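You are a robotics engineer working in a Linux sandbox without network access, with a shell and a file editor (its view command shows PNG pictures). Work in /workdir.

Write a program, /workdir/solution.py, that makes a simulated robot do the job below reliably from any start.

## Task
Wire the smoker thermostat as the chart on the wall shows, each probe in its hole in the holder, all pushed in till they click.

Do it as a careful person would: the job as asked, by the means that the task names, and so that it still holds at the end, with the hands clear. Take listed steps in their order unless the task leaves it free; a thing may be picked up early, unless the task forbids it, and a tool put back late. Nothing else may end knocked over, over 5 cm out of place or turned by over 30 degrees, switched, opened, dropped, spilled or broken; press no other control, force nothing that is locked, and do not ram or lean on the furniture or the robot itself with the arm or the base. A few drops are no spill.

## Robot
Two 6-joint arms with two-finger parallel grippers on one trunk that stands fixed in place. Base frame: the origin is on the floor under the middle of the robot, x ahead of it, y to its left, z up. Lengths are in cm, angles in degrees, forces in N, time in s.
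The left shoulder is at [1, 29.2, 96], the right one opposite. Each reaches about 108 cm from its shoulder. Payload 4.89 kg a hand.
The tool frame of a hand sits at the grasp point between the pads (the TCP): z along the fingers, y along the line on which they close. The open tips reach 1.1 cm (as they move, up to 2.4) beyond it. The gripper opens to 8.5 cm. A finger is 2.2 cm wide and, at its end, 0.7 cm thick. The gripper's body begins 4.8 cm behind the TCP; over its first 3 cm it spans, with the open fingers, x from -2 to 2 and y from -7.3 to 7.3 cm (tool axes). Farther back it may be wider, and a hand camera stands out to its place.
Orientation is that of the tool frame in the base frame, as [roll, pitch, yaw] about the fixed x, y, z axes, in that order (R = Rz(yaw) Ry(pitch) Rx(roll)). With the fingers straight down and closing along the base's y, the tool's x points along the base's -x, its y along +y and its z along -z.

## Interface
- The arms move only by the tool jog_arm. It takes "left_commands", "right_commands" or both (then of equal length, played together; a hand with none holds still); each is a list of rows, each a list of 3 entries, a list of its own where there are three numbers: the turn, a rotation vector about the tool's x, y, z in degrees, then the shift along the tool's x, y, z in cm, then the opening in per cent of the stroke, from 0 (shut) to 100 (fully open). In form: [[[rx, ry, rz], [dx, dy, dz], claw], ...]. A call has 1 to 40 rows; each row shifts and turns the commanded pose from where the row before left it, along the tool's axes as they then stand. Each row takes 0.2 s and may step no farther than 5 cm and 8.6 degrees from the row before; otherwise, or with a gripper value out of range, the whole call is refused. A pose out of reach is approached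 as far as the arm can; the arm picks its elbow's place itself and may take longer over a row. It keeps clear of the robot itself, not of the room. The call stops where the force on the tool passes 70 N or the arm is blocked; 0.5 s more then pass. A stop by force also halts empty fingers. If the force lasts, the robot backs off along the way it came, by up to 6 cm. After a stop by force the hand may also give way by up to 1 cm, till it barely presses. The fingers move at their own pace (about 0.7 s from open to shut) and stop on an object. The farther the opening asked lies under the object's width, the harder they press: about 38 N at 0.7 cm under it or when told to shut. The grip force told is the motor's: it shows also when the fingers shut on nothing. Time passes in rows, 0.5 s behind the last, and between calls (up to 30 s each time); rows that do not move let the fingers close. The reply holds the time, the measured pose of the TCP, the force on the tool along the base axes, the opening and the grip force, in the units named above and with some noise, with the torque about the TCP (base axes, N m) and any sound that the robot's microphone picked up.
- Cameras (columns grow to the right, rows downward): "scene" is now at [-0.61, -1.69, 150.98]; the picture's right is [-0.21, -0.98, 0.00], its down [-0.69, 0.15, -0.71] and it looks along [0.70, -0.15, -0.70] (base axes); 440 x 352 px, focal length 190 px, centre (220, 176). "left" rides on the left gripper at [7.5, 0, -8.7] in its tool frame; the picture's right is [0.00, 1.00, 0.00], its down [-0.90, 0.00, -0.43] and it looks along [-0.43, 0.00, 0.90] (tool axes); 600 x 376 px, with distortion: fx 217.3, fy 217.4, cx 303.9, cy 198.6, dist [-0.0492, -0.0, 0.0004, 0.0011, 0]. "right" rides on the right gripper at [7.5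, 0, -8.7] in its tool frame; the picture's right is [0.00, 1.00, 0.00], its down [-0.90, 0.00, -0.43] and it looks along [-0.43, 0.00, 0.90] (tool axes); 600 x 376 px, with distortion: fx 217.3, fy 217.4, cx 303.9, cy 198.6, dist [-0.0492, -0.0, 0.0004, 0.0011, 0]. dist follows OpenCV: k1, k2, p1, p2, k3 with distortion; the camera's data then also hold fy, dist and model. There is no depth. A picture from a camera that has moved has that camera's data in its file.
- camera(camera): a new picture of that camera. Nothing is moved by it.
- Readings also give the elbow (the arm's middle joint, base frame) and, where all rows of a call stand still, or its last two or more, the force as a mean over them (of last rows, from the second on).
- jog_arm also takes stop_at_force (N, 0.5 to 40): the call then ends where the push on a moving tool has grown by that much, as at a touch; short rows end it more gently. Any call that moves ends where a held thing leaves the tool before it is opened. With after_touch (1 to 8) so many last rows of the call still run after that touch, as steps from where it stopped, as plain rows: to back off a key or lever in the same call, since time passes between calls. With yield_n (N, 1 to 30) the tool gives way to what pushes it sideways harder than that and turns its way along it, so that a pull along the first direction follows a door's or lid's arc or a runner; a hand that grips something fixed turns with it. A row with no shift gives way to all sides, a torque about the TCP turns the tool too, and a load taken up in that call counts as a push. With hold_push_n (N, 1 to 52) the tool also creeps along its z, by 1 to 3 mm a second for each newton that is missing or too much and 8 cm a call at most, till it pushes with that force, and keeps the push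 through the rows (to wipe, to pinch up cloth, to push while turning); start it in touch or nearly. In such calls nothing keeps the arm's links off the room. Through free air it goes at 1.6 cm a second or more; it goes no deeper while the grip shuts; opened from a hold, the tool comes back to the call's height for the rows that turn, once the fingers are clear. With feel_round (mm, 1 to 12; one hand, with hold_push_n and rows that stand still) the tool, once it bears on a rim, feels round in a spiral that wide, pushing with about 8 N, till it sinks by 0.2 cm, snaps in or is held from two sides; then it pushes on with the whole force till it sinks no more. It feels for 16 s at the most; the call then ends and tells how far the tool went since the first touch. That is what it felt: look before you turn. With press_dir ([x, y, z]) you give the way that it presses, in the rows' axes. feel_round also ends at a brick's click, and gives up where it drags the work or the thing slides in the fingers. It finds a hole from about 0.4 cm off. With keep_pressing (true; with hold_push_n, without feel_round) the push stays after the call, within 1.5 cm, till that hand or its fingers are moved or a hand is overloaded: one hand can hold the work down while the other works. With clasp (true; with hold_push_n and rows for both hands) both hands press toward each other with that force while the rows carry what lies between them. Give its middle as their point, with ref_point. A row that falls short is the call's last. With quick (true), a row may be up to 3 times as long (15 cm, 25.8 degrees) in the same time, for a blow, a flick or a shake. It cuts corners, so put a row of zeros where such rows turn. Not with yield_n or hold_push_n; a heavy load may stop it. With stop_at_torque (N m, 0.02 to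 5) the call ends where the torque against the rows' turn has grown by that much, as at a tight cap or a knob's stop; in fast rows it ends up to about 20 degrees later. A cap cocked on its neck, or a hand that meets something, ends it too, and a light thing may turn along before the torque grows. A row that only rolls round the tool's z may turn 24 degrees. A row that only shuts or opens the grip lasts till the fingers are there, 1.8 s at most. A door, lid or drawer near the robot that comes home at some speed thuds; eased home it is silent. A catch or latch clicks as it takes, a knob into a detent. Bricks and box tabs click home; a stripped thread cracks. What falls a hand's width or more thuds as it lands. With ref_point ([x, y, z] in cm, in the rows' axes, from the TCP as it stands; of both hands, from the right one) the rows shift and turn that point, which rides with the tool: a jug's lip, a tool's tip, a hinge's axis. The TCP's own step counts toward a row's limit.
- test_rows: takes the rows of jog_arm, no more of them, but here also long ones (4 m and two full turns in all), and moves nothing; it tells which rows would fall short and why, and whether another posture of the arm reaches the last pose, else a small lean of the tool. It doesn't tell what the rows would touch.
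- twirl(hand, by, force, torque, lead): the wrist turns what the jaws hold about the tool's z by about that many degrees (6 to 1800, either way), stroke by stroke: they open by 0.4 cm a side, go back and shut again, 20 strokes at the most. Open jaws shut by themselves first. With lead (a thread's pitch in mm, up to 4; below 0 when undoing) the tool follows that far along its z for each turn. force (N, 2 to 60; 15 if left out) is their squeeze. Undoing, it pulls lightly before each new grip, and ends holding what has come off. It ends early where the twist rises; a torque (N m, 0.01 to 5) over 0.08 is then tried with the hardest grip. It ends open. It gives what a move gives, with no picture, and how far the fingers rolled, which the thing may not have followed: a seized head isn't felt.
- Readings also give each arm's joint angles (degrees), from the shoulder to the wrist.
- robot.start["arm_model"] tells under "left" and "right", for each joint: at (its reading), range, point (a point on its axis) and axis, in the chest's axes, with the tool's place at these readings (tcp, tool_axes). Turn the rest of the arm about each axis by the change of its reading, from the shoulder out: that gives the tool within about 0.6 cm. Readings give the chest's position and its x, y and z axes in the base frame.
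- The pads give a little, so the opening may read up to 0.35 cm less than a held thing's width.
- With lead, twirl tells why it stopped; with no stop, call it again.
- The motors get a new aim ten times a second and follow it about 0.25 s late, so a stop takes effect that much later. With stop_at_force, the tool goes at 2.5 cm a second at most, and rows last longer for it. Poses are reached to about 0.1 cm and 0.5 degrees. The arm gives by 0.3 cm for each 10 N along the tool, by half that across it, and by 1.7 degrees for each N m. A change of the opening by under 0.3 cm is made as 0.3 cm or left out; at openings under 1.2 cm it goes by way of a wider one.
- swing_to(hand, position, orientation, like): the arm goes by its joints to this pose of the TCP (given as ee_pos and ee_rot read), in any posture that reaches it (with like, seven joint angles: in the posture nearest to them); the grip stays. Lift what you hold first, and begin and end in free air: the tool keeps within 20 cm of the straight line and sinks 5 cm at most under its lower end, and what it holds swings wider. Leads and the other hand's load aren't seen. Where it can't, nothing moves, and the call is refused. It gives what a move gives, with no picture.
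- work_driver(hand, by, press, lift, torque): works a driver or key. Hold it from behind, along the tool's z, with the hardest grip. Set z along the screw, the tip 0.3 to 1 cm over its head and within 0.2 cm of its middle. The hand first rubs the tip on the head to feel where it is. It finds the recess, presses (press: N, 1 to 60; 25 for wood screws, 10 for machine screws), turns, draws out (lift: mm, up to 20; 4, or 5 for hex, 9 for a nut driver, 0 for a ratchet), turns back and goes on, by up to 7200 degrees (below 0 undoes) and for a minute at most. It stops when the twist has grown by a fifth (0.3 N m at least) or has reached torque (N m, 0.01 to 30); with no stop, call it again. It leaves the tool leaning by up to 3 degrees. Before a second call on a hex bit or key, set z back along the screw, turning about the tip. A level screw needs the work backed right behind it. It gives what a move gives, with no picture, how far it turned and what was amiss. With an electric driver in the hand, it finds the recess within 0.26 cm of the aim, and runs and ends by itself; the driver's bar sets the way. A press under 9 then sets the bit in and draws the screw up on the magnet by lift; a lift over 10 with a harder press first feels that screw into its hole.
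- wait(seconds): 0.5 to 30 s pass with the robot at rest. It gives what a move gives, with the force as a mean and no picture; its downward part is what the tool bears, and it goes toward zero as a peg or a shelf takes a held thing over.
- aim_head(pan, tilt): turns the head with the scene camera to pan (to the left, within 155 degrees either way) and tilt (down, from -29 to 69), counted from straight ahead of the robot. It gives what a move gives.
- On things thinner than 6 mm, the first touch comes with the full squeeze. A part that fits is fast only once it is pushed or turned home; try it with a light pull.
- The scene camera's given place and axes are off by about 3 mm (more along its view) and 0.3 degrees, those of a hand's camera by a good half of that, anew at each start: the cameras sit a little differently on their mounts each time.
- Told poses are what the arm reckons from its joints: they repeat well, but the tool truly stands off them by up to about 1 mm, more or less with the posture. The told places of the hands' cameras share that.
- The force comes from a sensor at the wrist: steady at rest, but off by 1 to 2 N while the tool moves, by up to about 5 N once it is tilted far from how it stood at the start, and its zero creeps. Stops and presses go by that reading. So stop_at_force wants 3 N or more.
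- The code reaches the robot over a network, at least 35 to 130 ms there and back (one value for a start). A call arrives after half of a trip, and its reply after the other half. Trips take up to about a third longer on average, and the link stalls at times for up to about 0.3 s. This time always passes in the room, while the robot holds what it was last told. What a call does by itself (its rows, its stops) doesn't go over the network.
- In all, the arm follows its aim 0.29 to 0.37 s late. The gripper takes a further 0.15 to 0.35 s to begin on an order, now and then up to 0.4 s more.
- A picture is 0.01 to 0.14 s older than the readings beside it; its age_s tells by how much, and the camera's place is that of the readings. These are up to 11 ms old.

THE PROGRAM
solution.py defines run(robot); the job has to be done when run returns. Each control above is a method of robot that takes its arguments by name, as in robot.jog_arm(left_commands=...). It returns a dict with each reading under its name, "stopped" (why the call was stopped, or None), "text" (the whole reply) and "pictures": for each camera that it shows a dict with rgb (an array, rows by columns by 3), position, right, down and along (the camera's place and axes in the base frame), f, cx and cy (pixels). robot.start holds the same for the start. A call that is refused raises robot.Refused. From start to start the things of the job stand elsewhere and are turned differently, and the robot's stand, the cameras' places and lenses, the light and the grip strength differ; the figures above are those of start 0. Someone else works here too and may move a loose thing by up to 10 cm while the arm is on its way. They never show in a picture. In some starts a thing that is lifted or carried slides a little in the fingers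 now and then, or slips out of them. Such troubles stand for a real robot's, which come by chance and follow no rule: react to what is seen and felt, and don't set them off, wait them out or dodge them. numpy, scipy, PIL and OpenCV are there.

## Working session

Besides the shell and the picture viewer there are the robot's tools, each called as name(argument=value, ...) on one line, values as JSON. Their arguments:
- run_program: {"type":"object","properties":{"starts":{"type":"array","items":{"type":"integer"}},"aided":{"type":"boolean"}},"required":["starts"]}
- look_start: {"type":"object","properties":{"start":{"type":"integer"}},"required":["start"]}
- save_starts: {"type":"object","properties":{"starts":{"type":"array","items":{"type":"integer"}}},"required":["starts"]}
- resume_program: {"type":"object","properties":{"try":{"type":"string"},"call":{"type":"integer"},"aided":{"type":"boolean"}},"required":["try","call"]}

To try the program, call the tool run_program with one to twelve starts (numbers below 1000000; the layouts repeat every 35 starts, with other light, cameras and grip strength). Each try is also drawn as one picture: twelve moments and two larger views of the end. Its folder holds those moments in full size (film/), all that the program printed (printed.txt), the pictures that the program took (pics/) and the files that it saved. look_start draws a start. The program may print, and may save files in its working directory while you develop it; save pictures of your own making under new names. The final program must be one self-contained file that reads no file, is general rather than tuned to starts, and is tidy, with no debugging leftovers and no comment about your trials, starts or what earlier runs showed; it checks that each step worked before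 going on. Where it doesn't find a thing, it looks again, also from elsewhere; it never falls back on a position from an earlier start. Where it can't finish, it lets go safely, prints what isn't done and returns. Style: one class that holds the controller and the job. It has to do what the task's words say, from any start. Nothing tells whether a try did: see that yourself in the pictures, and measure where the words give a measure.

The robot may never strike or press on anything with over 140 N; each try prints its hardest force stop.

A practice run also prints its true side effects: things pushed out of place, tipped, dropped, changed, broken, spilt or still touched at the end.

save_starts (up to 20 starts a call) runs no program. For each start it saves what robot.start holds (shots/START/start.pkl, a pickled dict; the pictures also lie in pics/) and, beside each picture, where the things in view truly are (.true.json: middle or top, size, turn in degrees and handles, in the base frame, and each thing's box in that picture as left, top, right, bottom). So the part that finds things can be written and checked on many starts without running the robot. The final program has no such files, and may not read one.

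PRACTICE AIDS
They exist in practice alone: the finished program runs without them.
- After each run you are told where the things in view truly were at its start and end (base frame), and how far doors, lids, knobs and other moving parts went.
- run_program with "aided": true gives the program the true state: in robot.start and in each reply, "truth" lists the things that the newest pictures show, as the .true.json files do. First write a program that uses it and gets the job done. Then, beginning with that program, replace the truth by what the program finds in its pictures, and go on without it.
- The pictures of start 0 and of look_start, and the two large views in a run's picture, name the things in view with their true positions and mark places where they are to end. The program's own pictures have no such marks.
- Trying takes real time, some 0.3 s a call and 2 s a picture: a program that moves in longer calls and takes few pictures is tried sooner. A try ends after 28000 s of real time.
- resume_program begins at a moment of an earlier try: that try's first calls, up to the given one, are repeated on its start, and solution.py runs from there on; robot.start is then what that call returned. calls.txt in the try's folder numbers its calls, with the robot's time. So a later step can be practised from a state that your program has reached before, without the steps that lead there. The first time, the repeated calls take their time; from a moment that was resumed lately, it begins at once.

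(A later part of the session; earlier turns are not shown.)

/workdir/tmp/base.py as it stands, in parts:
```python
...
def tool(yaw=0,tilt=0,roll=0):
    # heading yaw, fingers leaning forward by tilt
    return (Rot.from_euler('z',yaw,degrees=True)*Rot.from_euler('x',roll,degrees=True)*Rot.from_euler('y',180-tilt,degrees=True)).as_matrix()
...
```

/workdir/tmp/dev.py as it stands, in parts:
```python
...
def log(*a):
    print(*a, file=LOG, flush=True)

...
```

run_program(starts=[0,21,15,2,8,4,16,18,24,26,27,29], aided=true)

```text
start 0: the program ran to its end; ended at 692 s after 333 calls; force stops 0; side effects: none; picture: runs/015_start0/film.png
truly, at the start (base frame, cm): black lead middle [62.2, 12.0, 74.2]; black plug middle [72.0, 12.5, 74.7], turned -102.0 degrees; black plug middle [70.9, 7.5, 74.7], turned -102.0 degrees; white lead middle [72.6, -1.5, 74.3]; white plug middle [79.8, 5.2, 74.7], turned -62.0 degrees; white plug middle [82.2, 0.6, 74.7], turned -62.0 degrees; red lead middle [67.2, -15.0, 74.3]; red plug middle [74.7, -7.8, 74.7], turned -60.0 degrees; red probe middle [77.5, -12.2, 74.7], turned -60.0 degrees; blue lead middle [70.3, -20.1, 74.4]; blue plug middle [80.1, -23.5, 74.7], turned -123.0 degrees; blue probe middle [77.5, -28.0, 74.7], turned -123.0 degrees; yellow lead middle [82.1, -45.2, 74.3]; yellow plug middle [91.4, -40.6, 74.7], turned -78.0 degrees; yellow probe middle [92.8, -45.6, 74.7], turned -78.0 degrees; drip pan middle [53.2, 35.2, 76.1], turned 0.0 degrees
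truly, at the end (base frame, cm): black lead middle [77.9, 2.9, 76.9]; black plug middle [86.5, 12.0, 79.0], turned -90.0 degrees; white lead middle [77.4, -4.2, 76.6]; white plug middle [86.5, 1.8, 79.0], turned -90.0 degrees; red lead middle [79.3, -23.7, 76.1]; red probe middle [88.5, -32.2, 79.0], turned -90.0 degrees; blue lead middle [78.8, -27.2, 76.3]; blue probe middle [88.5, -36.4, 79.0], turned -90.0 degrees; yellow lead middle [77.8, -23.5, 76.5]; yellow probe middle [88.5, -28.0, 79.0], turned -90.0 degrees; drip pan middle [53.2, 35.2, 76.1], turned 0.0 degrees; cooking grate middle [70.3, 38.2, 75.9], turned -90.0 degrees; heat baffle middle [57.3, 55.2, 77.2], turned 0.0 degrees; peppered brisket piece middle [50.1, 55.5, 76.0], turned 0.0 degrees
blue lead: clicked into FLAT
blue lead: clicked into HOLDER C
red lead: clicked into HOLDER B
red lead: clicked into PIT
yellow lead: clicked into POINT
yellow lead: clicked into HOLDER A
white lead: clicked into FAN
white lead: clicked into BLOWER
black lead: clicked into BATTERY
black lead: clicked into POWER
all five leads are wired
calls 333 pics 57 clock 692.0

start 21: the program ran to its end; ended at 678 s after 300 calls; force stops 0; side effects: none; picture: runs/015_start21/film.png
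truly, at the start (base frame, cm): black lead middle [68.2, 12.7, 74.4]; black plug middle [76.8, 17.5, 74.7], turned -75.0 degrees; black plug middle [77.9, 12.5, 74.7], turned -78.0 degrees; white lead middle [67.0, 3.4, 74.3]; white plug middle [76.6, 1.2, 74.7], turned -119.0 degrees; white plug middle [74.2, -3.4, 74.7], turned -118.0 degrees; red lead middle [71.1, -8.7, 74.3]; red probe middle [80.5, -13.8, 74.7], turned -104.0 degrees; blue lead middle [66.3, -20.2, 74.3]; blue plug middle [76.2, -23.0, 74.7], turned -120.0 degrees; blue probe middle [73.9, -27.7, 74.7], turned -120.0 degrees; yellow lead middle [80.5, -40.4, 74.3]; yellow plug middle [90.8, -40.5, 74.7], turned -104.0 degrees; yellow probe middle [89.9, -45.6, 74.7], turned -104.0 degrees; drip pan middle [53.2, 35.2, 76.1], turned 0.0 degrees; cooking grate middle [70.3, 38.2, 75.9], turned -90.0 degrees
truly, at the end (base frame, cm): black lead middle [77.9, 2.7, 76.8]; black plug middle [86.5, 12.0, 79.0], turned -90.0 degrees; white lead middle [77.4, -4.2, 76.5]; white plug middle [86.5, 1.8, 79.0], turned -90.0 degrees; red lead middle [78.5, -23.6, 76.8]; red probe middle [88.5, -32.2, 79.0], turned -90.0 degrees; blue lead middle [78.6, -27.2, 76.7]; blue probe middle [88.5, -36.4, 79.0], turned -90.0 degrees; yellow lead middle [77.6, -25.1, 77.1]; yellow probe middle [88.5, -28.0, 79.0], turned -90.0 degrees; drip pan middle [53.2, 35.2, 76.1], turned 0.0 degrees; cooking grate middle [70.3, 38.2, 75.9], turned -90.0 degrees; heat baffle middle [57.3, 55.2, 77.2], turned 0.0 degrees; peppered brisket piece middle [50.1, 55.5, 76.0], turned 0.0 degrees
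blue lead: clicked into FLAT
blue lead: clicked into HOLDER C
red lead: clicked into HOLDER B
red lead: clicked into PIT
yellow lead: clicked into POINT
yellow lead: clicked into HOLDER A
white lead: clicked into FAN
white lead: clicked into BLOWER
black lead: clicked into POWER
black lead: clicked into BATTERY
all five leads are wired
calls 300 pics 54 clock 678.3

start 15: the program ran to its end; ended at 783 s after 358 calls; force stops 0; side effects: none; picture: runs/015_start15/film.png
truly, at the start (base frame, cm): black lead middle [73.5, 4.9, 74.3]; black plug middle [80.1, 12.2, 74.7], turned -58.0 degrees; black plug middle [82.9, 7.8, 74.7], turned -58.0 degrees; white lead middle [65.9, -3.1, 74.3]; white plug middle [75.6, -1.0, 74.7], turned -93.0 degrees; white plug middle [75.3, -6.2, 74.7], turned -93.0 degrees; red lead middle [70.0, -11.4, 74.3]; red plug middle [80.3, -11.9, 74.7], turned -106.0 degrees; red probe middle [79.2, -17.0, 74.7], turned -106.0 degrees; blue lead middle [72.6, -21.0, 74.3]; blue plug middle [82.8, -22.7, 74.7], turned -113.0 degrees; blue probe middle [81.0, -27.5, 74.7], turned -113.0 degrees; yellow lead middle [77.7, -48.7, 74.3]; yellow plug middle [85.0, -41.3, 74.7], turned -58.0 degrees; yellow probe middle [88.0, -45.6, 74.7], turned -58.0 degrees; drip pan middle [53.2, 35.2, 76.1], turned 0.0 degrees
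truly, at the end (base frame, cm): black lead middle [78.0, 2.9, 76.7]; black plug middle [86.5, 12.0, 79.0], turned -90.0 degrees; white lead middle [77.5, -4.5, 76.4]; white plug middle [86.5, 1.8, 79.0], turned -90.0 degrees; red lead middle [78.6, -23.6, 76.8]; red probe middle [88.5, -32.2, 79.0], turned -90.0 degrees; blue lead middle [78.7, -27.3, 76.5]; blue probe middle [88.5, -36.4, 79.0], turned -90.0 degrees; yellow lead middle [77.7, -25.3, 76.9]; yellow probe middle [88.5, -28.0, 79.0], turned -90.0 degrees; drip pan middle [53.2, 35.2, 76.1], turned 0.0 degrees; cooking grate middle [70.3, 38.2, 75.9], turned -90.0 degrees; heat baffle middle [57.3, 55.2, 77.2], turned 0.0 degrees; peppered brisket piece middle [50.1, 55.5, 76.0], turned 0.0 degrees
blue lead: clicked into FLAT
blue lead: clicked into HOLDER C
red lead: clicked into HOLDER B
red lead: clicked into PIT
yellow lead: clicked into POINT
yellow lead: clicked into HOLDER A
white lead: clicked into FAN
white lead: clicked into BLOWER
black lead: clicked into BATTERY
black lead: clicked into POWER
all five leads are wired
calls 358 pics 59 clock 782.4

start 2: the program ran to its end; ended at 702 s after 309 calls; force stops 0; side effects: none; picture: runs/015_start2/film.png
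truly, at the start (base frame, cm): black lead middle [64.8, 12.2, 74.2]; black plug middle [74.6, 13.7, 74.7], turned -97.0 degrees; black plug middle [74.0, 8.5, 74.7], turned -97.0 degrees; white lead middle [67.7, -1.4, 74.3]; white plug middle [76.6, 2.7, 74.7], turned -79.0 degrees; white plug middle [77.6, -1.9, 74.7], turned -82.0 degrees; red lead middle [66.6, -10.4, 74.3]; red plug middle [77.0, -8.9, 74.7], turned -95.0 degrees; red probe middle [76.5, -14.1, 74.7], turned -98.0 degrees; blue lead middle [63.1, -18.1, 74.4]; blue plug middle [73.4, -18.6, 74.7], turned -107.0 degrees; blue probe middle [72.2, -23.6, 74.7], turned -108.0 degrees; yellow lead middle [72.5, -27.4, 74.5]; yellow plug middle [83.2, -28.7, 74.7], turned -126.0 degrees; yellow probe middle [80.4, -33.1, 74.7], turned -126.0 degrees; drip pan middle [53.2, 35.2, 76.1], turned 0.0 degrees
truly, at the end (base frame, cm): black lead middle [78.0, 2.7, 76.7]; black plug middle [86.5, 12.0, 79.0], turned -90.0 degrees; white lead middle [77.5, -4.2, 76.4]; white plug middle [86.5, 1.8, 79.0], turned -90.0 degrees; red lead middle [79.5, -24.0, 76.1]; red probe middle [88.5, -32.2, 79.0], turned -90.0 degrees; blue lead middle [78.6, -27.5, 76.8]; blue probe middle [88.5, -36.4, 79.0], turned -90.0 degrees; yellow lead middle [78.2, -27.5, 77.5]; yellow probe middle [88.5, -28.0, 79.0], turned -90.0 degrees; drip pan middle [53.2, 35.2, 76.1], turned 0.0 degrees; cooking grate middle [70.3, 38.2, 75.9], turned -90.0 degrees; heat baffle middle [57.3, 55.2, 77.2], turned 0.0 degrees; peppered brisket piece middle [50.1, 55.5, 76.0], turned 0.0 degrees
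blue lead: clicked into HOLDER C
blue lead: clicked into FLAT
red lead: clicked into HOLDER B
red lead: clicked into PIT
yellow lead: clicked into POINT
yellow lead: clicked into HOLDER A
white lead: clicked into FAN
white lead: clicked into BLOWER
black lead: clicked into POWER
black lead: clicked into BATTERY
all five leads are wired
calls 309 pics 54 clock 702.3

start 8: the program ran to its end; ended at 706 s after 316 calls; force stops 0; side effects: none; picture: runs/015_start8/film.png
truly, at the start (base frame, cm): black lead middle [63.7, 10.8, 74.3]; black plug middle [73.1, 7.7, 74.7], turned -123.0 degrees; black plug middle [70.2, 3.4, 74.7], turned -124.0 degrees; white lead middle [68.3, 2.2, 74.3]; white plug middle [77.9, 0.2, 74.7], turned -117.0 degrees; white plug middle [75.6, -4.4, 74.7], turned -117.0 degrees; red lead middle [67.7, -13.9, 74.3]; red plug middle [78.0, -14.2, 74.7], turned -105.0 degrees; red probe middle [77.0, -19.3, 74.7], turned -105.0 degrees; blue lead middle [61.1, -26.4, 74.3]; blue plug middle [71.5, -25.9, 74.7], turned -101.0 degrees; blue probe middle [70.8, -31.1, 74.7], turned -101.0 degrees; yellow lead middle [55.4, -41.3, 74.1]; yellow plug middle [64.8, -36.8, 74.7], turned -78.0 degrees; yellow probe middle [66.1, -41.8, 74.7], turned -78.0 degrees
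truly, at the end (base frame, cm): black lead middle [73.0, -2.1, 76.6]; black plug middle [81.5, 7.0, 79.0], turned -90.0 degrees; white lead middle [72.5, -9.2, 76.3]; white plug middle [81.5, -3.2, 79.0], turned -90.0 degrees; red lead middle [73.8, -29.2, 76.8]; red probe middle [83.5, -37.2, 79.0], turned -90.0 degrees; blue lead middle [73.6, -32.2, 76.6]; yellow lead middle [72.6, -30.2, 76.9]; yellow plug middle [81.7, -26.6, 79.0], turned -90.0 degrees; yellow probe middle [83.5, -33.0, 79.0], turned -90.0 degrees; drip pan middle [48.2, 30.2, 76.1], turned 0.0 degrees; heat baffle middle [52.3, 50.2, 77.2], turned 0.0 degrees; cooking grate middle [65.3, 33.2, 75.9], turned -90.0 degrees; peppered brisket piece middle [45.1, 50.5, 76.0], turned 0.0 degrees; lid thermometer middle [79.7, 30.2, 76.7], turned -90.0 degrees; chimney cap middle [79.7, 23.5, 76.6], turned -90.0 degrees
blue lead: clicked into FLAT
blue lead: clicked into HOLDER C
red lead: clicked into HOLDER B
red lead: clicked into PIT
yellow lead: clicked into POINT
yellow lead: clicked into HOLDER A
white lead: clicked into FAN
white lead: clicked into BLOWER
black lead: clicked into BATTERY
black lead: clicked into POWER
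all five leads are wired
calls 316 pics 57 clock 706.1

start 4: the program ran to its end; ended at 695 s after 300 calls; force stops 0; side effects: none; picture: runs/015_start4/film.png
truly, at the start (base frame, cm): black lead middle [69.4, 7.0, 74.2]; black plug middle [76.4, 13.3, 74.7], turned -57.0 degrees; black plug middle [79.3, 9.0, 74.7], turned -57.0 degrees; white lead middle [62.2, 0.6, 74.2]; white plug middle [73.9, 2.8, 74.7], turned -77.0 degrees; white plug middle [69.1, -4.1, 74.7], turned -103.0 degrees; red lead middle [68.5, -10.0, 74.3]; red plug middle [78.8, -8.6, 74.7], turned -92.0 degrees; red probe middle [78.4, -13.8, 74.7], turned -98.0 degrees; blue lead middle [66.6, -29.9, 74.3]; blue plug middle [75.2, -24.2, 74.7], turned -70.0 degrees; blue probe middle [77.3, -29.0, 74.7], turned -70.0 degrees; yellow lead middle [73.4, -31.9, 74.9]; yellow plug middle [83.4, -34.5, 74.7], turned -115.0 degrees; yellow probe middle [81.5, -39.3, 74.7], turned -115.0 degrees; drip pan middle [53.2, 35.2, 76.1], turned 0.0 degrees
truly, at the end (base frame, cm): black lead middle [77.9, 3.1, 76.9]; black plug middle [86.5, 12.0, 79.0], turned -90.0 degrees; white lead middle [77.4, -4.2, 76.6]; white plug middle [86.5, 1.8, 79.0], turned -90.0 degrees; red lead middle [78.5, -23.6, 77.0]; red probe middle [88.5, -32.2, 79.0], turned -90.0 degrees; blue lead middle [78.6, -27.2, 76.8]; blue probe middle [88.5, -36.4, 79.0], turned -90.0 degrees; yellow lead middle [77.4, -24.8, 77.1]; yellow probe middle [88.5, -28.0, 79.0], turned -90.0 degrees; drip pan middle [53.2, 35.2, 76.1], turned 0.0 degrees; cooking grate middle [70.3, 38.2, 75.9], turned -90.0 degrees; heat baffle middle [57.3, 55.2, 77.2], turned 0.0 degrees; peppered brisket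 piece middle [50.1, 55.5, 76.0], turned 0.0 degrees
blue lead: clicked into FLAT
blue lead: clicked into HOLDER C
red lead: clicked into HOLDER B
red lead: clicked into PIT
yellow lead: clicked into POINT
yellow lead: clicked into HOLDER A
white lead: clicked into FAN
white lead: clicked into BLOWER
black lead: clicked into POWER
black lead: clicked into BATTERY
all five leads are wired
calls 300 pics 54 clock 694.7

start 16: the program ran to its end; ended at 693 s after 300 calls; force stops 0; side effects: none; picture: runs/015_start16/film.png
truly, at the start (base frame, cm): black lead middle [67.4, 13.8, 74.3]; black plug middle [77.2, 12.9, 74.7], turned -110.0 degrees; black plug middle [75.4, 8.1, 74.7], turned -110.0 degrees; white lead middle [73.7, -4.1, 74.3]; white plug middle [81.4, 2.1, 74.7], turned -67.0 degrees; white plug middle [83.4, -2.7, 74.7], turned -66.0 degrees; red lead middle [67.9, -11.0, 74.4]; red plug middle [78.2, -11.5, 74.7], turned -104.0 degrees; red probe middle [77.1, -16.4, 74.7], turned -106.0 degrees; blue lead middle [67.2, -24.6, 74.3]; blue plug middle [77.0, -21.4, 74.7], turned -86.0 degrees; blue probe middle [77.7, -26.5, 74.7], turned -86.0 degrees; yellow lead middle [69.5, -43.1, 74.3]; yellow plug middle [78.6, -38.2, 74.7], turned -75.0 degrees; yellow probe middle [80.2, -43.1, 74.7], turned -75.0 degrees; drip pan middle [53.2, 35.2, 76.1], turned 0.0 degrees
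truly, at the end (base frame, cm): black lead middle [77.9, 2.7, 76.9]; black plug middle [86.5, 12.0, 79.0], turned -90.0 degrees; white lead middle [77.4, -4.2, 76.6]; white plug middle [86.5, 1.8, 79.0], turned -90.0 degrees; red lead middle [78.5, -23.6, 76.8]; red probe middle [88.5, -32.2, 79.0], turned -90.0 degrees; blue lead middle [78.6, -27.2, 76.6]; blue probe middle [88.5, -36.4, 79.0], turned -90.0 degrees; yellow lead middle [77.6, -25.2, 76.9]; yellow probe middle [88.5, -28.0, 79.0], turned -90.0 degrees; drip pan middle [53.2, 35.2, 76.1], turned 0.0 degrees; cooking grate middle [70.3, 38.2, 75.9], turned -90.0 degrees; heat baffle middle [57.3, 55.2, 77.2], turned 0.0 degrees; peppered brisket piece middle [50.1, 55.5, 76.0], turned 0.0 degrees
blue lead: clicked into FLAT
blue lead: clicked into HOLDER C
red lead: clicked into HOLDER B
red lead: clicked into PIT
yellow lead: clicked into POINT
yellow lead: clicked into HOLDER A
white lead: clicked into FAN
white lead: clicked into BLOWER
black lead: clicked into POWER
black lead: clicked into BATTERY
all five leads are wired
calls 300 pics 54 clock 693.0

start 18: the program ran to its end; ended at 1565 s after 754 calls; force stops 0; side effects: none; picture: runs/015_start18/film.png
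truly, at the start (base frame, cm): black lead middle [67.2, 11.1, 74.3]; black plug middle [77.0, 11.9, 74.7], turned -101.0 degrees; black plug middle [76.1, 6.8, 74.7], turned -101.0 degrees; white lead middle [65.8, -3.6, 74.3]; white plug middle [74.9, -0.5, 74.7], turned -85.0 degrees; white plug middle [75.6, -5.5, 74.7], turned -88.0 degrees; red lead middle [60.6, -9.6, 74.4]; red plug middle [70.9, -10.3, 74.7], turned -107.0 degrees; red probe middle [69.8, -15.5, 74.7], turned -108.0 degrees; blue lead middle [61.4, -25.0, 74.4]; blue plug middle [70.7, -20.6, 74.7], turned -78.0 degrees; blue probe middle [72.1, -25.6, 74.7], turned -80.0 degrees; yellow lead middle [57.3, -33.2, 74.3]; yellow plug middle [67.2, -31.4, 74.8], turned -98.0 degrees; yellow probe middle [67.7, -36.8, 74.7], turned -92.0 degrees; drip pan middle [48.2, 35.2, 76.1], turned 0.0 degrees
truly, at the end (base frame, cm): black lead middle [72.9, 2.9, 76.9]; black plug middle [81.5, 12.0, 79.0], turned -90.0 degrees; black plug middle [81.5, -6.4, 79.0], turned -90.0 degrees; white lead middle [72.5, -4.1, 76.4]; white plug middle [81.5, 1.8, 79.0], turned -90.0 degrees; white plug middle [81.5, -10.2, 79.0], turned -90.0 degrees; red lead middle [74.1, -22.7, 76.4]; red plug middle [81.7, -14.0, 79.0], turned -90.0 degrees; red probe middle [83.5, -32.2, 79.0], turned -90.0 degrees; blue lead middle [74.2, -26.0, 77.2]; blue plug middle [81.6, -17.8, 79.0], turned -91.0 degrees; blue probe middle [83.5, -36.4, 79.0], turned -90.0 degrees; yellow lead middle [74.1, -28.3, 76.6]; yellow plug middle [79.9, -21.8, 74.7], turned -106.0 degrees; yellow probe middle [83.5, -28.0, 79.0], turned -90.0 degrees; drip pan middle [48.2, 35.2, 76.1], turned 0.0 degrees
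blue lead: clicked into FLAT
red lead: clicked into HOLDER B
red lead: clicked into PIT
yellow lead: clicked into HOLDER A
white lead: clicked into BLOWER
white lead: clicked into FAN
black lead: clicked into BATTERY
black lead: clicked into POWER
blue lead: clicked into HOLDER C
stopped: dev limit
not done: yellow lead in POINT
calls 754 pics 117 clock 1565.1

start 24: the program ran to its end; ended at 677 s after 300 calls; force stops 0; side effects: none; picture: runs/015_start24/film.png
truly, at the start (base frame, cm): black lead middle [67.8, 17.6, 74.3]; black plug middle [77.5, 19.4, 74.7], turned -95.0 degrees; black plug middle [77.1, 14.2, 74.7], turned -95.0 degrees; white lead middle [63.4, 5.9, 74.3]; white plug middle [73.2, 4.6, 74.7], turned -113.0 degrees; white plug middle [71.2, -0.1, 74.7], turned -113.0 degrees; red lead middle [64.5, -9.7, 74.3]; red plug middle [74.8, -9.2, 74.7], turned -101.0 degrees; red probe middle [74.1, -14.3, 74.7], turned -101.0 degrees; blue lead middle [66.2, -19.6, 74.3]; blue plug middle [76.2, -22.1, 74.7], turned -118.0 degrees; blue probe middle [74.1, -26.8, 74.7], turned -118.0 degrees; yellow lead middle [64.9, -37.7, 74.3]; yellow plug middle [74.2, -33.1, 74.7], turned -78.0 degrees; yellow probe middle [75.6, -38.1, 74.7], turned -78.0 degrees
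truly, at the end (base frame, cm): black lead middle [73.0, 2.7, 76.8]; black plug middle [81.5, 12.0, 79.0], turned -90.0 degrees; black plug middle [81.5, -6.4, 79.0], turned -90.0 degrees; white lead middle [72.4, -4.2, 76.5]; white plug middle [81.5, 1.8, 79.0], turned -90.0 degrees; white plug middle [81.5, -10.2, 79.0], turned -90.0 degrees; red lead middle [73.5, -23.6, 76.9]; red plug middle [81.7, -14.0, 79.0], turned -90.0 degrees; red probe middle [83.5, -32.2, 79.0], turned -90.0 degrees; blue lead middle [73.6, -27.2, 76.7]; blue plug middle [81.7, -17.8, 79.0], turned -90.0 degrees; blue probe middle [83.5, -36.4, 79.0], turned -90.0 degrees; yellow lead middle [72.6, -25.3, 76.9]; yellow plug middle [81.7, -21.6, 79.0], turned -90.0 degrees; yellow probe middle [83.5, -28.0, 79.0], turned -90.0 degrees; drip pan middle [48.2, 35.2, 76.1], turned 0.0 degrees
blue lead: clicked into FLAT
blue lead: clicked into HOLDER C
red lead: clicked into HOLDER B
red lead: clicked into PIT
yellow lead: clicked into POINT
yellow lead: clicked into HOLDER A
white lead: clicked into FAN
white lead: clicked into BLOWER
black lead: clicked into POWER
black lead: clicked into BATTERY
all five leads are wired
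calls 300 pics 54 clock 677.2

start 26: the program ran to its end; ended at 1076 s after 465 calls; force stops 0; side effects: none; picture: runs/015_start26/film.png
truly, at the start (base frame, cm): black lead middle [65.7, 11.4, 74.3]; black plug middle [75.6, 11.6, 74.7], turned -104.0 degrees; black plug middle [74.3, 6.6, 74.7], turned -104.0 degrees; white lead middle [71.0, 0.9, 74.4]; white plug middle [81.3, 3.0, 74.7], turned -94.0 degrees; white plug middle [79.6, -1.8, 74.7], turned -88.0 degrees; red lead middle [71.4, -7.8, 74.4]; red plug middle [81.5, -10.1, 74.7], turned -112.0 degrees; red probe middle [79.5, -14.6, 74.7], turned -118.0 degrees; blue lead middle [72.4, -23.4, 74.3]; blue plug middle [82.7, -23.1, 74.7], turned -102.0 degrees; blue probe middle [82.0, -28.2, 74.7], turned -102.0 degrees; yellow lead middle [66.0, -38.7, 74.3]; yellow plug middle [75.3, -34.3, 74.7], turned -78.0 degrees; yellow probe middle [76.6, -39.3, 74.7], turned -78.0 degrees
truly, at the end (base frame, cm): black lead middle [77.9, 2.9, 76.8]; black plug middle [86.5, 12.0, 79.0], turned -90.0 degrees; white lead middle [78.2, -6.9, 77.0]; white plug middle [86.5, 1.8, 79.0], turned -90.0 degrees; red lead middle [78.8, -23.5, 76.3]; red probe middle [88.5, -32.2, 79.0], turned -90.0 degrees; blue lead middle [79.3, -27.2, 76.0]; blue probe middle [88.5, -36.4, 79.0], turned -90.0 degrees; yellow lead middle [77.7, -25.2, 76.7]; yellow probe middle [88.5, -28.0, 79.0], turned -90.0 degrees; drip pan middle [53.2, 35.2, 76.1], turned 0.0 degrees; cooking grate middle [70.3, 38.2, 75.9], turned -90.0 degrees; heat baffle middle [57.3, 55.2, 77.2], turned 0.0 degrees; peppered brisket piece middle [50.1, 55.5, 76.0], turned 0.0 degrees
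blue lead: clicked into FLAT
blue lead: clicked into HOLDER C
red lead: clicked into HOLDER B
red lead: clicked into PIT
yellow lead: clicked into POINT
yellow lead: clicked into HOLDER A
white lead: clicked into BLOWER
white lead: clicked into FAN
black lead: clicked into BATTERY
black lead: clicked into POWER
all five leads are wired
calls 465 pics 75 clock 1076.4

start 27: the program ran to its end; ended at 612 s after 283 calls; force stops 0; side effects: none; picture: runs/015_start27/film.png
truly, at the start (base frame, cm): black lead middle [60.0, 9.1, 74.0]; black plug middle [68.9, 13.2, 74.7], turned -80.0 degrees; black plug middle [69.8, 8.1, 74.7], turned -80.0 degrees; white lead middle [72.3, 5.8, 74.3]; white plug middle [81.6, 2.4, 74.7], turned -126.0 degrees; white plug middle [78.6, -1.8, 74.7], turned -126.0 degrees; red lead middle [69.1, -9.7, 74.3]; red plug middle [79.3, -7.8, 74.7], turned -93.0 degrees; red probe middle [79.3, -12.9, 74.7], turned -93.0 degrees; blue lead middle [68.2, -30.5, 74.3]; blue plug middle [75.8, -23.5, 74.7], turned -61.0 degrees; blue probe middle [78.6, -27.9, 74.7], turned -61.0 degrees; yellow lead middle [71.2, -42.9, 74.3]; yellow plug middle [80.2, -37.9, 74.7], turned -75.0 degrees; yellow probe middle [81.9, -42.8, 74.7], turned -74.0 degrees; drip pan middle [53.2, 35.2, 76.1], turned 0.0 degrees
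truly, at the end (base frame, cm): black lead middle [78.0, 3.0, 76.8]; black plug middle [86.5, 12.0, 79.0], turned -90.0 degrees; white lead middle [77.5, -4.2, 76.4]; white plug middle [86.5, 1.8, 79.0], turned -90.0 degrees; red lead middle [78.5, -23.6, 76.9]; red probe middle [88.5, -32.2, 79.0], turned -90.0 degrees; blue lead middle [78.6, -27.2, 76.7]; blue probe middle [88.5, -36.4, 79.0], turned -90.0 degrees; yellow lead middle [77.6, -25.1, 77.1]; yellow probe middle [88.5, -28.0, 79.0], turned -90.0 degrees; drip pan middle [53.2, 35.2, 76.1], turned 0.0 degrees; cooking grate middle [70.3, 38.2, 75.9], turned -90.0 degrees; heat baffle middle [57.3, 55.2, 77.2], turned 0.0 degrees; peppered brisket piece middle [50.1, 55.5, 76.0], turned 0.0 degrees
blue lead: clicked into FLAT
blue lead: clicked into HOLDER C
red lead: clicked into HOLDER B
red lead: clicked into PIT
yellow lead: clicked into POINT
yellow lead: clicked into HOLDER A
white lead: clicked into FAN
white lead: clicked into BLOWER
black lead: clicked into BATTERY
black lead: clicked into POWER
all five leads are wired
calls 283 pics 52 clock 612.2

start 29: the program ran to its end; ended at 618 s after 284 calls; force stops 0; side effects: none; picture: runs/015_start29/film.png
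truly, at the start (base frame, cm): black lead middle [64.3, 10.6, 74.2]; black plug middle [72.2, 16.5, 74.7], turned -69.0 degrees; black plug middle [74.1, 11.7, 74.7], turned -69.0 degrees; white lead middle [71.2, 1.7, 74.3]; white plug middle [81.0, 3.1, 74.7], turned -97.0 degrees; white plug middle [80.3, -2.1, 74.7], turned -97.0 degrees; red lead middle [68.0, -11.7, 74.3]; red plug middle [78.3, -11.7, 74.7], turned -104.0 degrees; red probe middle [77.4, -16.8, 74.7], turned -104.0 degrees; blue lead middle [68.3, -22.6, 74.3]; blue plug middle [78.7, -22.5, 74.7], turned -103.0 degrees; blue probe middle [77.8, -27.6, 74.7], turned -103.0 degrees; yellow lead middle [74.0, -37.3, 74.3]; yellow plug middle [83.9, -40.3, 74.7], turned -121.0 degrees; yellow probe middle [81.5, -44.9, 74.7], turned -121.0 degrees; drip pan middle [53.2, 35.2, 76.1], turned 0.0 degrees
truly, at the end (base frame, cm): black lead middle [78.0, 2.7, 76.9]; black plug middle [86.5, 12.0, 79.0], turned -90.0 degrees; white lead middle [77.4, -4.2, 76.6]; white plug middle [86.5, 1.8, 79.0], turned -91.0 degrees; red lead middle [78.6, -23.6, 76.8]; red probe middle [88.5, -32.2, 79.0], turned -90.0 degrees; blue lead middle [78.7, -27.1, 76.5]; blue probe middle [88.5, -36.4, 79.0], turned -90.0 degrees; yellow lead middle [77.6, -25.1, 77.0]; yellow probe middle [88.5, -28.0, 79.0], turned -90.0 degrees; drip pan middle [53.2, 35.2, 76.1], turned 0.0 degrees; cooking grate middle [70.3, 38.2, 75.9], turned -90.0 degrees; heat baffle middle [57.3, 55.2, 77.2], turned 0.0 degrees; peppered brisket piece middle [50.1, 55.5, 76.0], turned 0.0 degrees
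blue lead: clicked into FLAT
blue lead: clicked into HOLDER C
red lead: clicked into HOLDER B
red lead: clicked into PIT
yellow lead: clicked into POINT
yellow lead: clicked into HOLDER A
white lead: clicked into FAN
white lead: clicked into BLOWER
black lead: clicked into POWER
black lead: clicked into BATTERY
all five leads are wired
calls 284 pics 52 clock 618.3
```

```bash
cd /workdir && cp main.py tmp/main_v4.py; python3 tmp/sum.py 015 | cut -c1-1500
```

```text
015_start0 | room | blu behind#64T FLA(h-32)x7 C(h-39) | red B(h74) PIT(h93) | yel drag#152 POI(h7) put#192 A(h-22) | whi FAN(h27)x5 BLO(h47) | bla BAT(h-12) POW(h-67) | insp == ['all five leads are wired', 'calls 333 pics 57 clock 692.0']
015_start15 | room | blu FLA(h-22) C(h-26) | red behind#112F B(h-18 c)x7FAIL#113 put#113 B(h-17) PIT(h61 e3.0) | yel POI(h32) put#205 A(h-79) | whi FAN(h-12) BLO(h-6) | bla put#297 BAT(h41) POW(h-49) | insp == ['all five leads are wired', 'calls 358 pics 59 clock 782.4']
015_start16 | room put#31 put#48 | blu FLA(h5) C(h-40) | red B(h-18) PIT(h67) | yel POI(h-9) A(h-64) | whi FAN(h23) BLO(h33) | bla POW(h-20) BAT(h59) | insp == ['all five leads are wired', 'calls 300 pics 54 clock 693.0']
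015_start18 | room put#31 put#49 | blu behind#115F C(h67)x13FAIL#116 FLA(h86) noplan noplan noplan noplan noplan noplan noplan noplan | red B(h-20) PIT(h76) | yel put#218 SLIP#258 behind#258F POI(h5)x5FAIL#259 A(h-68) drag#302 snag#303 drag#320 snag#322 drag#339 snag#340 drag#357 snag#358 drag#375 snag#376 drag#394 snag#396 drag#411 snag#433 POI(h10 e2.5)x0FAIL#433 put#433 | whi snag#439 snag#441 snag#443 BLO(h6) FAN(h-15) | bla BAT(h-10) POW(h-10) | insp P P P P | blu C(h-99 c)x13FAIL#630 put#630 C(h-24) | yel PICK#675 drag#687 snag#707 POI(h31)x0FAIL#707 put#707 == ['not done: yellow lead in POINT', 'calls 754 pics 117 clock 1565.1']
015_start2 | room put#31 put#48 | blu C(h-19) FLA(h55) | red B(h86 e2.5 c) PIT(h90) | yel POI(h-11) A(h-91 s-15) | whi FAN(h8) BLO(h49) | bla POW(h-8) BAT(h70) | insp == ['all five leads are wired', 'calls 309 pics 54 clock 702.3']
015_start21 | room | blu FLA(h-29) C(h-62) | red B(h-15) PIT(h49 s-15) | yel drag#133 POI(h3) A(h-63) | whi FAN(h-29) BLO(h41) | bla POW(h13) BAT(h73) | insp P == ['all five leads are wired', 'calls 300 pics 54 clock 678.3']
015_start24 | room put#31 put#48 | blu FLA(h-26) C(h-33) | red B(h-12) PIT(h68) | yel POI(h-11) A(h-62) | whi FAN(h-24) BLO(h45) | bla POW(h-5) BAT(h49 s-15) | insp == ['all five leads are wired', 'calls 300 pics 54 clock 677.2']
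015_start26 | room put#31 put#48 | blu FLA(h-11) C(h-25) | red B(h-30) drag#139 PIT(h52) | yel POI(h-10) A(h-62) | whi BLO(h63) APP#250 APP#258 drag#270 PICK#288 drag#301 snag#303 snag#307 put#322 FAN(h1 e4.5) | bla BAT(h-13) POW(h-48) | insp P P P P P P P == ['all five leads are wired', 'calls 465 pics 75 clock 1076.4']
015_start27 | room put#33 | blu FLA(h30) C(h-38) | red B(h-4) PIT(h71) | yel POI(h-9) A(h-76 s-15) | whi FAN(h-36) BLO(h13) | bla BAT(h36) POW(h-52) | insp == ['all five leads are wired', 'calls 283 pics 52 clock 612.2']
015_start29 | room | blu FLA(h-13) C(h-42) | red B(h-15) PIT(h66) | yel drag#127 POI(h-32) A(h-65) | whi FAN(h-8) BLO(h34) | bla POW(h20) BAT(h85) | insp == ['all five leads are wired', 'calls 284 pics 52 clock 618.3']
015_start4 | room put#31 put#48 | blu FLA(h20) C(h-47) | red B(h-9) PIT(h71) | yel POI(h-9) A(h-61) | whi FAN(h-14) BLO(h60) | bla POW(h33) BAT(h70) | insp == ['all five leads are wired', 'calls 300 pics 54 clock 694.7']
015_start8 | room put#31 put#48 | blu FLA(h-10) C(h-50) | red B(h-17) put#136 PIT(h42) | yel POI(h-9) A(h-62) | whi FAN(h-28) BLO(h6) | bla BAT(h-6) POW(h-41) | insp == ['all five leads are wired', 'calls 316 pics 57 clock 706.1']
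```

```bash
cd /workdir && cat > tmp/lg.sh <<'EOF'
#!/bin/bash
# lg.sh run from to [width] [filter]
awk -v a=$2 -v b=$3 '{if(match($0,/#[0-9]+/)) n=substr($0,RSTART+1,RLENGTH-1)+0; if(n>=a&&n<=b) print}' /workdir/runs/$1/log.txt | sed 's/STOP stopped in row/ST/; s/(\(right\|left\) hand): the force on the tool.*/F/' | grep -v "${5:-zzzz}" | cut -c1-${4:-170}
EOF
chmod +x tmp/lg.sh; tmp/lg.sh 015_start18 50 150 170 "^   \. \|^< search"
```

```text
< put_down #54 None
< make_room #54 None
> wire #54 blue
> search #54 blue 2
  look v011 #57 right [-12.06 -13.11  20.96]
  found end[blue [-11.84 -12.68   0.68] h68 p0 m0.90 pin0.16] true pin5.0 err[-0.3  -0.35 -0.02] dh-1 tilt90
  found end[blue [-13.02  -7.84   0.68] h61 p0 m0.88 pin0.00] true pin1.4 err[-0.3  -0.31 -0.02] dh-0 tilt90
< plan #57 grip[right blue->HOLDER C at [-11.94 -12.91   0.68] h68 skew0 t15 en0.0 cov? flip0 behind0.0 op3.0 direct1 cost1.1]
  look v012 #59 right [ -3.57 -12.61  19.97]
  found end[blue [-11.8  -12.69   0.68] h67 p0 m0.92 pin0.14] true pin5.0 err[-0.25 -0.36 -0.02] dh-2 tilt90
< plan #59 grip[right blue->HOLDER C at [-11.9  -12.92   0.68] h67 skew0 t15 en0.0 cov? flip0 behind0.0 op3.0 direct1 cost0.0]
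  look v013 #62 right [-12.15 -13.39   9.7 ]
  found end[blue [-11.63 -12.85   0.68] h67 p0 m0.86 pin0.18] true pin5.0 err[-0.09 -0.52 -0.02] dh-2 tilt90
  found end[blue [-12.8   -7.98   0.68] h63 p0 m0.84 pin0.02] true pin1.4 err[-0.08 -0.45 -0.02] dh2 tilt90
< approach #62 grip[right blue->HOLDER C at [-11.82 -13.     0.68] h67 skew0 t15 en0.0 covFalse flip0 behind0.0 op3.0 direct1 cost0.0]
< pick #66 True
> insert #66 grip[right blue->HOLDER C at [-11.82 -13.     0.68] h67 skew0 t15 en0.0 covFalse flip0 behind0.0 op3.0 direct1 cost0.0]
  look v014 #70 right [ -8.19 -22.53   8.25]
  inhand HOLDER C off [ 0.42  0.05 -0.01] h 0.0 tilt 90
< push_home #112 False
> push_from_behind #112 right
< push_from_behind #115 False
< insert #116 False
> search #117 blue 2
  look v015 #120 right [-12.   -13.08  20.97]
  found end[blue [ -1.09 -24.66   0.68] h-61 p0 m0.96 pin0.15] true pin5.0 err[-0.23 -0.11 -0.02] dh-1 tilt90
  found end[blue [-12.56  -7.96   0.68] h85 p0 m0.90 pin0.01] true pin1.4 err[-0.22 -0.3  -0.02] dh0 tilt90
< plan #120 grip[right blue->FLAT at [-12.58  -8.21   0.68] h85 skew0 t15 en0.0 cov? flip0 behind0.0 op3.0 direct1 cost0.5]
  look v016 #122 right [-4.35 -7.88 19.9 ]
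  found end[blue [-12.54  -7.97   0.68] h86 p0 m0.92 pin0.01] true pin1.4 err[-0.2  -0.31 -0.02] dh1 tilt90
< plan #122 grip[right blue->FLAT at [-12.56  -8.21   0.68] h86 skew0 t15 en0.0 cov? flip0 behind0.0 op3.0 direct1 cost0.0]
  look v017 #125 right [-12.56  -8.72   9.72]
  found end[blue [-12.3   -8.12   0.68] h86 p0 m0.87 pin0.01] true pin1.4 err[ 0.04 -0.46 -0.02] dh1 tilt90
< approach #125 grip[right blue->FLAT at [-12.44  -8.29   0.68] h86 skew0 t15 en0.0 covFalse flip0 behind0.0 op3.0 direct1 cost0.0]
< pick #129 True
> insert #129 grip[right blue->FLAT at [-12.44  -8.29   0.68] h86 skew0 t15 en0.0 covFalse flip0 behind0.0 op3.0 direct1 cost0.0]
  look v018 #133 right [-4.64 -3.8   8.28]
  inhand FLAT off [ 0.41  0.01 -0.04] h 1.0 tilt 91
< push_home #139 True
< insert #139 True
> search #140 blue 1
  look v019 #143 right [-11.98 -13.23  20.91]
  found end[blue [ -1.2  -24.52   0.68] h-64 p0 m0.97 pin0.15] true pin5.0 err[-0.24 -0.12 -0.02] dh-1 tilt90
< plan #143 None
> search #143 blue 1
  look v020 #145 right [-11.96 -13.2   20.89]
  found end[blue [ -1.2  -24.51   0.68] h-65 p0 m0.95 pin0.15] true pin5.0 err[-0.24 -0.11 -0.02] dh-2 tilt90
< plan #145 None
> search #145 blue 1
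  look v021 #147 right [-12.01 -13.21  21.02]
  found end[blue [ -1.19 -24.53   0.68] h-65 p0 m0.95 pin0.14] true pin5.0 err[-0.23 -0.12 -0.02] dh-2 tilt90
< plan #147 None
> search #147 blue 1
  look v022 #149 right [-11.98 -13.12  20.99]
  found end[blue [ -1.16 -24.55   0.68] h-65 p0 m0.94 pin0.17] true pin5.0 err[-0.19 -0.15 -0.02] dh-2 tilt90
< plan #149 None
> search #149 blue 1
```

```bash
cd /workdir && tmp/lg.sh 015_start18 66 117 140 | grep -v "g30.0 p\[ -8\|g6.0 p\[ -8" ; echo; tmp/lg.sh 015_start0 36 66 140 | grep -v "g30.0 p\[-4\|g6.0 p\[-4"; grep -h "^origin" runs/015*/log.txt | cut -c1-330 | sed 's/np.float64//g' | python3 -c "
import sys,re
for l in sys.stdin: print(re.sub(r'(\d\.\d\d)\d+',r'\1',l.strip()))"; ls -d runs/015*
```

```text
   . #66 t140 r n1 g- p[-12.05 -13.51   2.72] h67 F[-0.5  0.   1.2] op1.40  
< pick #66 True
> insert #66 grip[right blue->HOLDER C at [-11.82 -13.     0.68] h67 skew0 t15 en0.0 covFalse flip0 behind0.0 op3.0 direct1 cost0.0]
   . #67 t144 r n3 g6.0 p[-12.06 -13.53  11.04] h67 F[-0.7 -0.4  0.7] op1.40  
   . #68 t148 r n17 g6.0 p[ -9.64 -22.47  10.99] h0 F[-0.2  0.2  0.4] op1.40  
  look v014 #70 right [ -8.19 -22.53   8.25]
  inhand HOLDER C off [ 0.42  0.05 -0.01] h 0.0 tilt 90
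   . #71 t152 r n18 g9.0 p[ -7.67 -22.47   8.14] h-0 F[-1.5 -0.1  0.3] op1.40 ST 8 F
   . #74 t157 r n18 g9.0 p[ -7.66 -22.5    7.05] h-0 F[-1.2 -0.2  0.6] op1.40 ST 8 F
   . #77 t161 r n18 g9.0 p[ -7.64 -22.15   7.01] h-0 F[-0.6 -0.1  1.1] op1.40 ST 8 F
   . #80 t165 r n18 g9.0 p[ -7.67 -22.81   7.01] h-0 F[-1.1 -0.5  0.5] op1.40 ST 8 F
   . #83 t169 r n18 g9.0 p[ -7.64 -22.31   7.22] h0 F[-1.1 -0.5  0.7] op1.40 ST 8 F
   . #86 t173 r n18 g9.0 p[ -7.62 -22.67   7.25] h-0 F[-0.9 -0.4  0.5] op1.40 ST 8 F
   . #89 t177 r n18 g9.0 p[ -7.61 -22.64   6.75] h-0 F[-1.2 -0.1  0.3] op1.40 ST 8 F
   . #92 t181 r n18 g9.0 p[ -7.61 -22.32   6.81] h0 F[-1.3 -0.2  1. ] op1.40 ST 9 F
   . #95 t185 r n18 g9.0 p[ -7.59 -21.93   7.04] h-0 F[-1.1 -0.9  0.7] op1.40 ST 8 F
   . #98 t190 r n18 g9.0 p[ -7.57 -23.04   6.98] h-0 F[-1.1 -0.2  0.1] op1.40 ST 8 F
   . #101 t194 r n18 g9.0 p[ -7.57 -22.52   7.52] h-0 F[-1.2 -0.2  0.3] op1.40 ST 8 F
   . #104 t198 r n18 g9.0 p[ -7.54 -22.48   6.48] h0 F[-0.8  0.1  0.3] op1.40 ST 9 F
   . #107 t203 r n18 g9.0 p[ -7.5  -22.48   7.84] h0 F[-1.1 -0.4  0.5] op1.40 ST 9 F
   . #108 t204 r n12 g15.0 p[ -7.41 -22.46   7.78] h0 F[-0.8 -0.4  0.6] op1.40 ST 4 F
   . #109 t213 r n40 g30.0 p[ -1.96 -22.48   7.77] h-0 F[-13.2  -1.3   0.9] op1.36  
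   . #110 t214 r n3 g- p[ -1.71 -22.49   7.61] h0 F[-14.1  -1.1  -1.1] op1.36  
   . #111 t216 r n3 g- p[ -1.67 -22.48   7.63] h0 F[-21.9  -1.2   0.5] op1.36  
   . #112 t217 r n1 g- p[ -1.7  -22.49   7.64] h0 F[-7.2 -0.3 -0.9] op1.36  
< push_home #112 False
> push_from_behind #112 right
   . #113 t218 r n1 g- p[ -1.7  -22.49   7.65] h0 F[-0.6 -0.3  1.3] op2.48  
   . #114 t220 r n1 g6.0 p[ -2.52 -22.53   7.84] h0 F[ 0.1 -0.4  0.8] op2.48  
   . #115 t221 r n1 g- p[ -2.52 -22.55   7.76] h0 F[-0.1 -0.5  1.2] op0.00  
< push_from_behind #115 False
   . #116 t224 r n3 g30.0 p[ -9.32 -22.5    7.76] h0 F[-0.5 -0.1  0.9] op0.00  
< insert #116 False
   . #117 t226 r n1 g- p[ -9.32 -22.5    7.77] h0 F[-0.3 -0.3  1. ] op3.00  
> search #117 blue 2

   . #36 t66 r n3 g6.0 p[-9.02 -8.83 11.04] h-32 F[ 0.8  0.  -0.5] op1.36  
   . #37 t69 r n9 g6.0 p[-6.02 -3.85 11.08] h-0 F[-0.1 -0.5 -0.1] op1.36  
  look v010 #39 right [-4.6  -3.81  8.31]
  inhand FLAT off [0.17 0.1  0.09] h 0.0 tilt 93
   . #40 t73 r n18 g9.0 p[-4.05 -3.82  8.25] h-0 F[-1.7  0.6 -0.9] op1.36 ST 8 F
   . #43 t77 r n18 g9.0 p[-4.05 -3.77  7.13] h-0 F[-1.  -0.5 -0.3] op1.36 ST 7 F
   . #46 t81 r n18 g9.0 p[-4.05 -3.48  7.08] h0 F[-1.8 -0.4 -0.5] op1.36 ST 8 F
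   . #49 t85 r n18 g9.0 p[-4.04 -4.14  7.18] h0 F[-0.7 -0.2 -0.2] op1.36 ST 7 F
   . #52 t89 r n18 g9.0 p[-4.03 -3.63  7.31] h-0 F[-0.9  0.  -0.8] op1.36 ST 7 F
   . #55 t92 r n18 g9.0 p[-4.04 -3.94  7.34] h0 F[-1.2  0.  -1.3] op1.36 ST 7 F
   . #58 t97 r n18 g9.0 p[-3.68 -4.03  6.81] h-0 F[-0.8 -0.6  0. ] op1.36 ST 9 F
   . #59 t100 r n15 g30.0 p[-2.76 -4.02  6.88] h-0 F[-1.6  0.2  1.5] op1.36 ST 13 F
< push_home #59 False
> push_from_behind #59 right
   . #60 t101 r n1 g- p[-2.79 -3.99  6.87] h-0 F[-0.1  0.5 -0.1] op2.48  
   . #61 t102 r n1 g6.0 p[-3.73 -3.92  6.79] h-0 F[-0.2 -0.5  0.1] op2.48  
   . #62 t104 r n1 g- p[-3.73 -4.01  6.79] h-0 F[ 0.3 -1.  -0.4] op1.36  
   . #63 t107 r n11 g30.0 p[-3.15 -3.99  6.75] h-0 F[-29.3  -3.8   2. ] op1.36  snap
   . #64 t108 r n1 g- p[-3.19 -4.    6.7 ] h-0 F[-6.3 -2.7 -0.4] op1.36  
< push_home #64 True
< push_from_behind #64 True
< insert #64 True
   . #65 t110 r n1 g- p[-3.19 -4.    6.71] h-0 F[-0.3 -1.  -0.6] op2.56  
> search #65 blue 1
origin [ 88.22 -13.88  74.  ] [(-0.20), (-0.12), (-0.13), (-0.23), (-0.21), (-0.12), (-0.21), (-0.19), (-0.12
origin [ 88.   -14.05  74.  ] [(0.04), (0.11), (0.11), (0.05), (0.04), (0.11), (0.05), (0.08), (0.05), n
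origin [ 87.75 -14.2   74.  ] [(0.20), (0.28), (0.30), (0.22), (0.23), (0.31), (0.23), (0.24), (0.23), np.fl
origin [ 82.9  -14.21  74.  ] [(0.16), (0.25), (0.19), (0.25), (0.20), (0.18), (0.17), (0.18), (0.25)]
origin [ 87.73 -13.96  74.  ] [(0.05), (-0.01), (0.04), (-0.01), (-0.02), (0.05), (-0.02), (-0.02), (-0.00
origin [ 88.09 -14.15  74.  ] [(0.07), (0.17), (0.20), (0.11), (0.11), (0.17), (0.10), (0.11), (0.10), np
origin [ 82.81 -13.93  74.  ] [(-0.04), (0.01), (0.02), (-0.05), (-0.05), (0.02), (-0.04), (-0.05), (-0.00
origin [ 88.13 -14.1   74.  ] [(0.11), (0.22), (0.17), (0.14), (0.13), (0.17), (0.12), (0.11), (0.10), np.f
origin [ 87.85 -13.98  74.  ] [(0.02), (0.09), (0.08), (0.00), (0.02), (0.09), (0.02), (0.00), (-0.07),
origin [ 88.03 -13.94  74.  ] [(0.07), (0.17), (0.17), (0.10), (0.11), (0.18), (0.12), (0.13), (0.11), np.f
origin [ 88.18 -14.11  74.  ] [(0.10), (0.16), (0.20), (0.09), (0.09), (0.17), (0.10), (0.11), (0.09), np.f
origin [ 82.91 -18.88  74.  ] [(-0.12), (-0.05), (-0.05), (-0.12), (-0.10), (-0.02), (-0.14), (-0.14), (-0.10
runs/015_start0
runs/015_start15
runs/015_start16
runs/015_start18
runs/015_start2
runs/015_start21
runs/015_start24
runs/015_start26
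runs/015_start27
runs/015_start29
runs/015_start4
runs/015_start8
```

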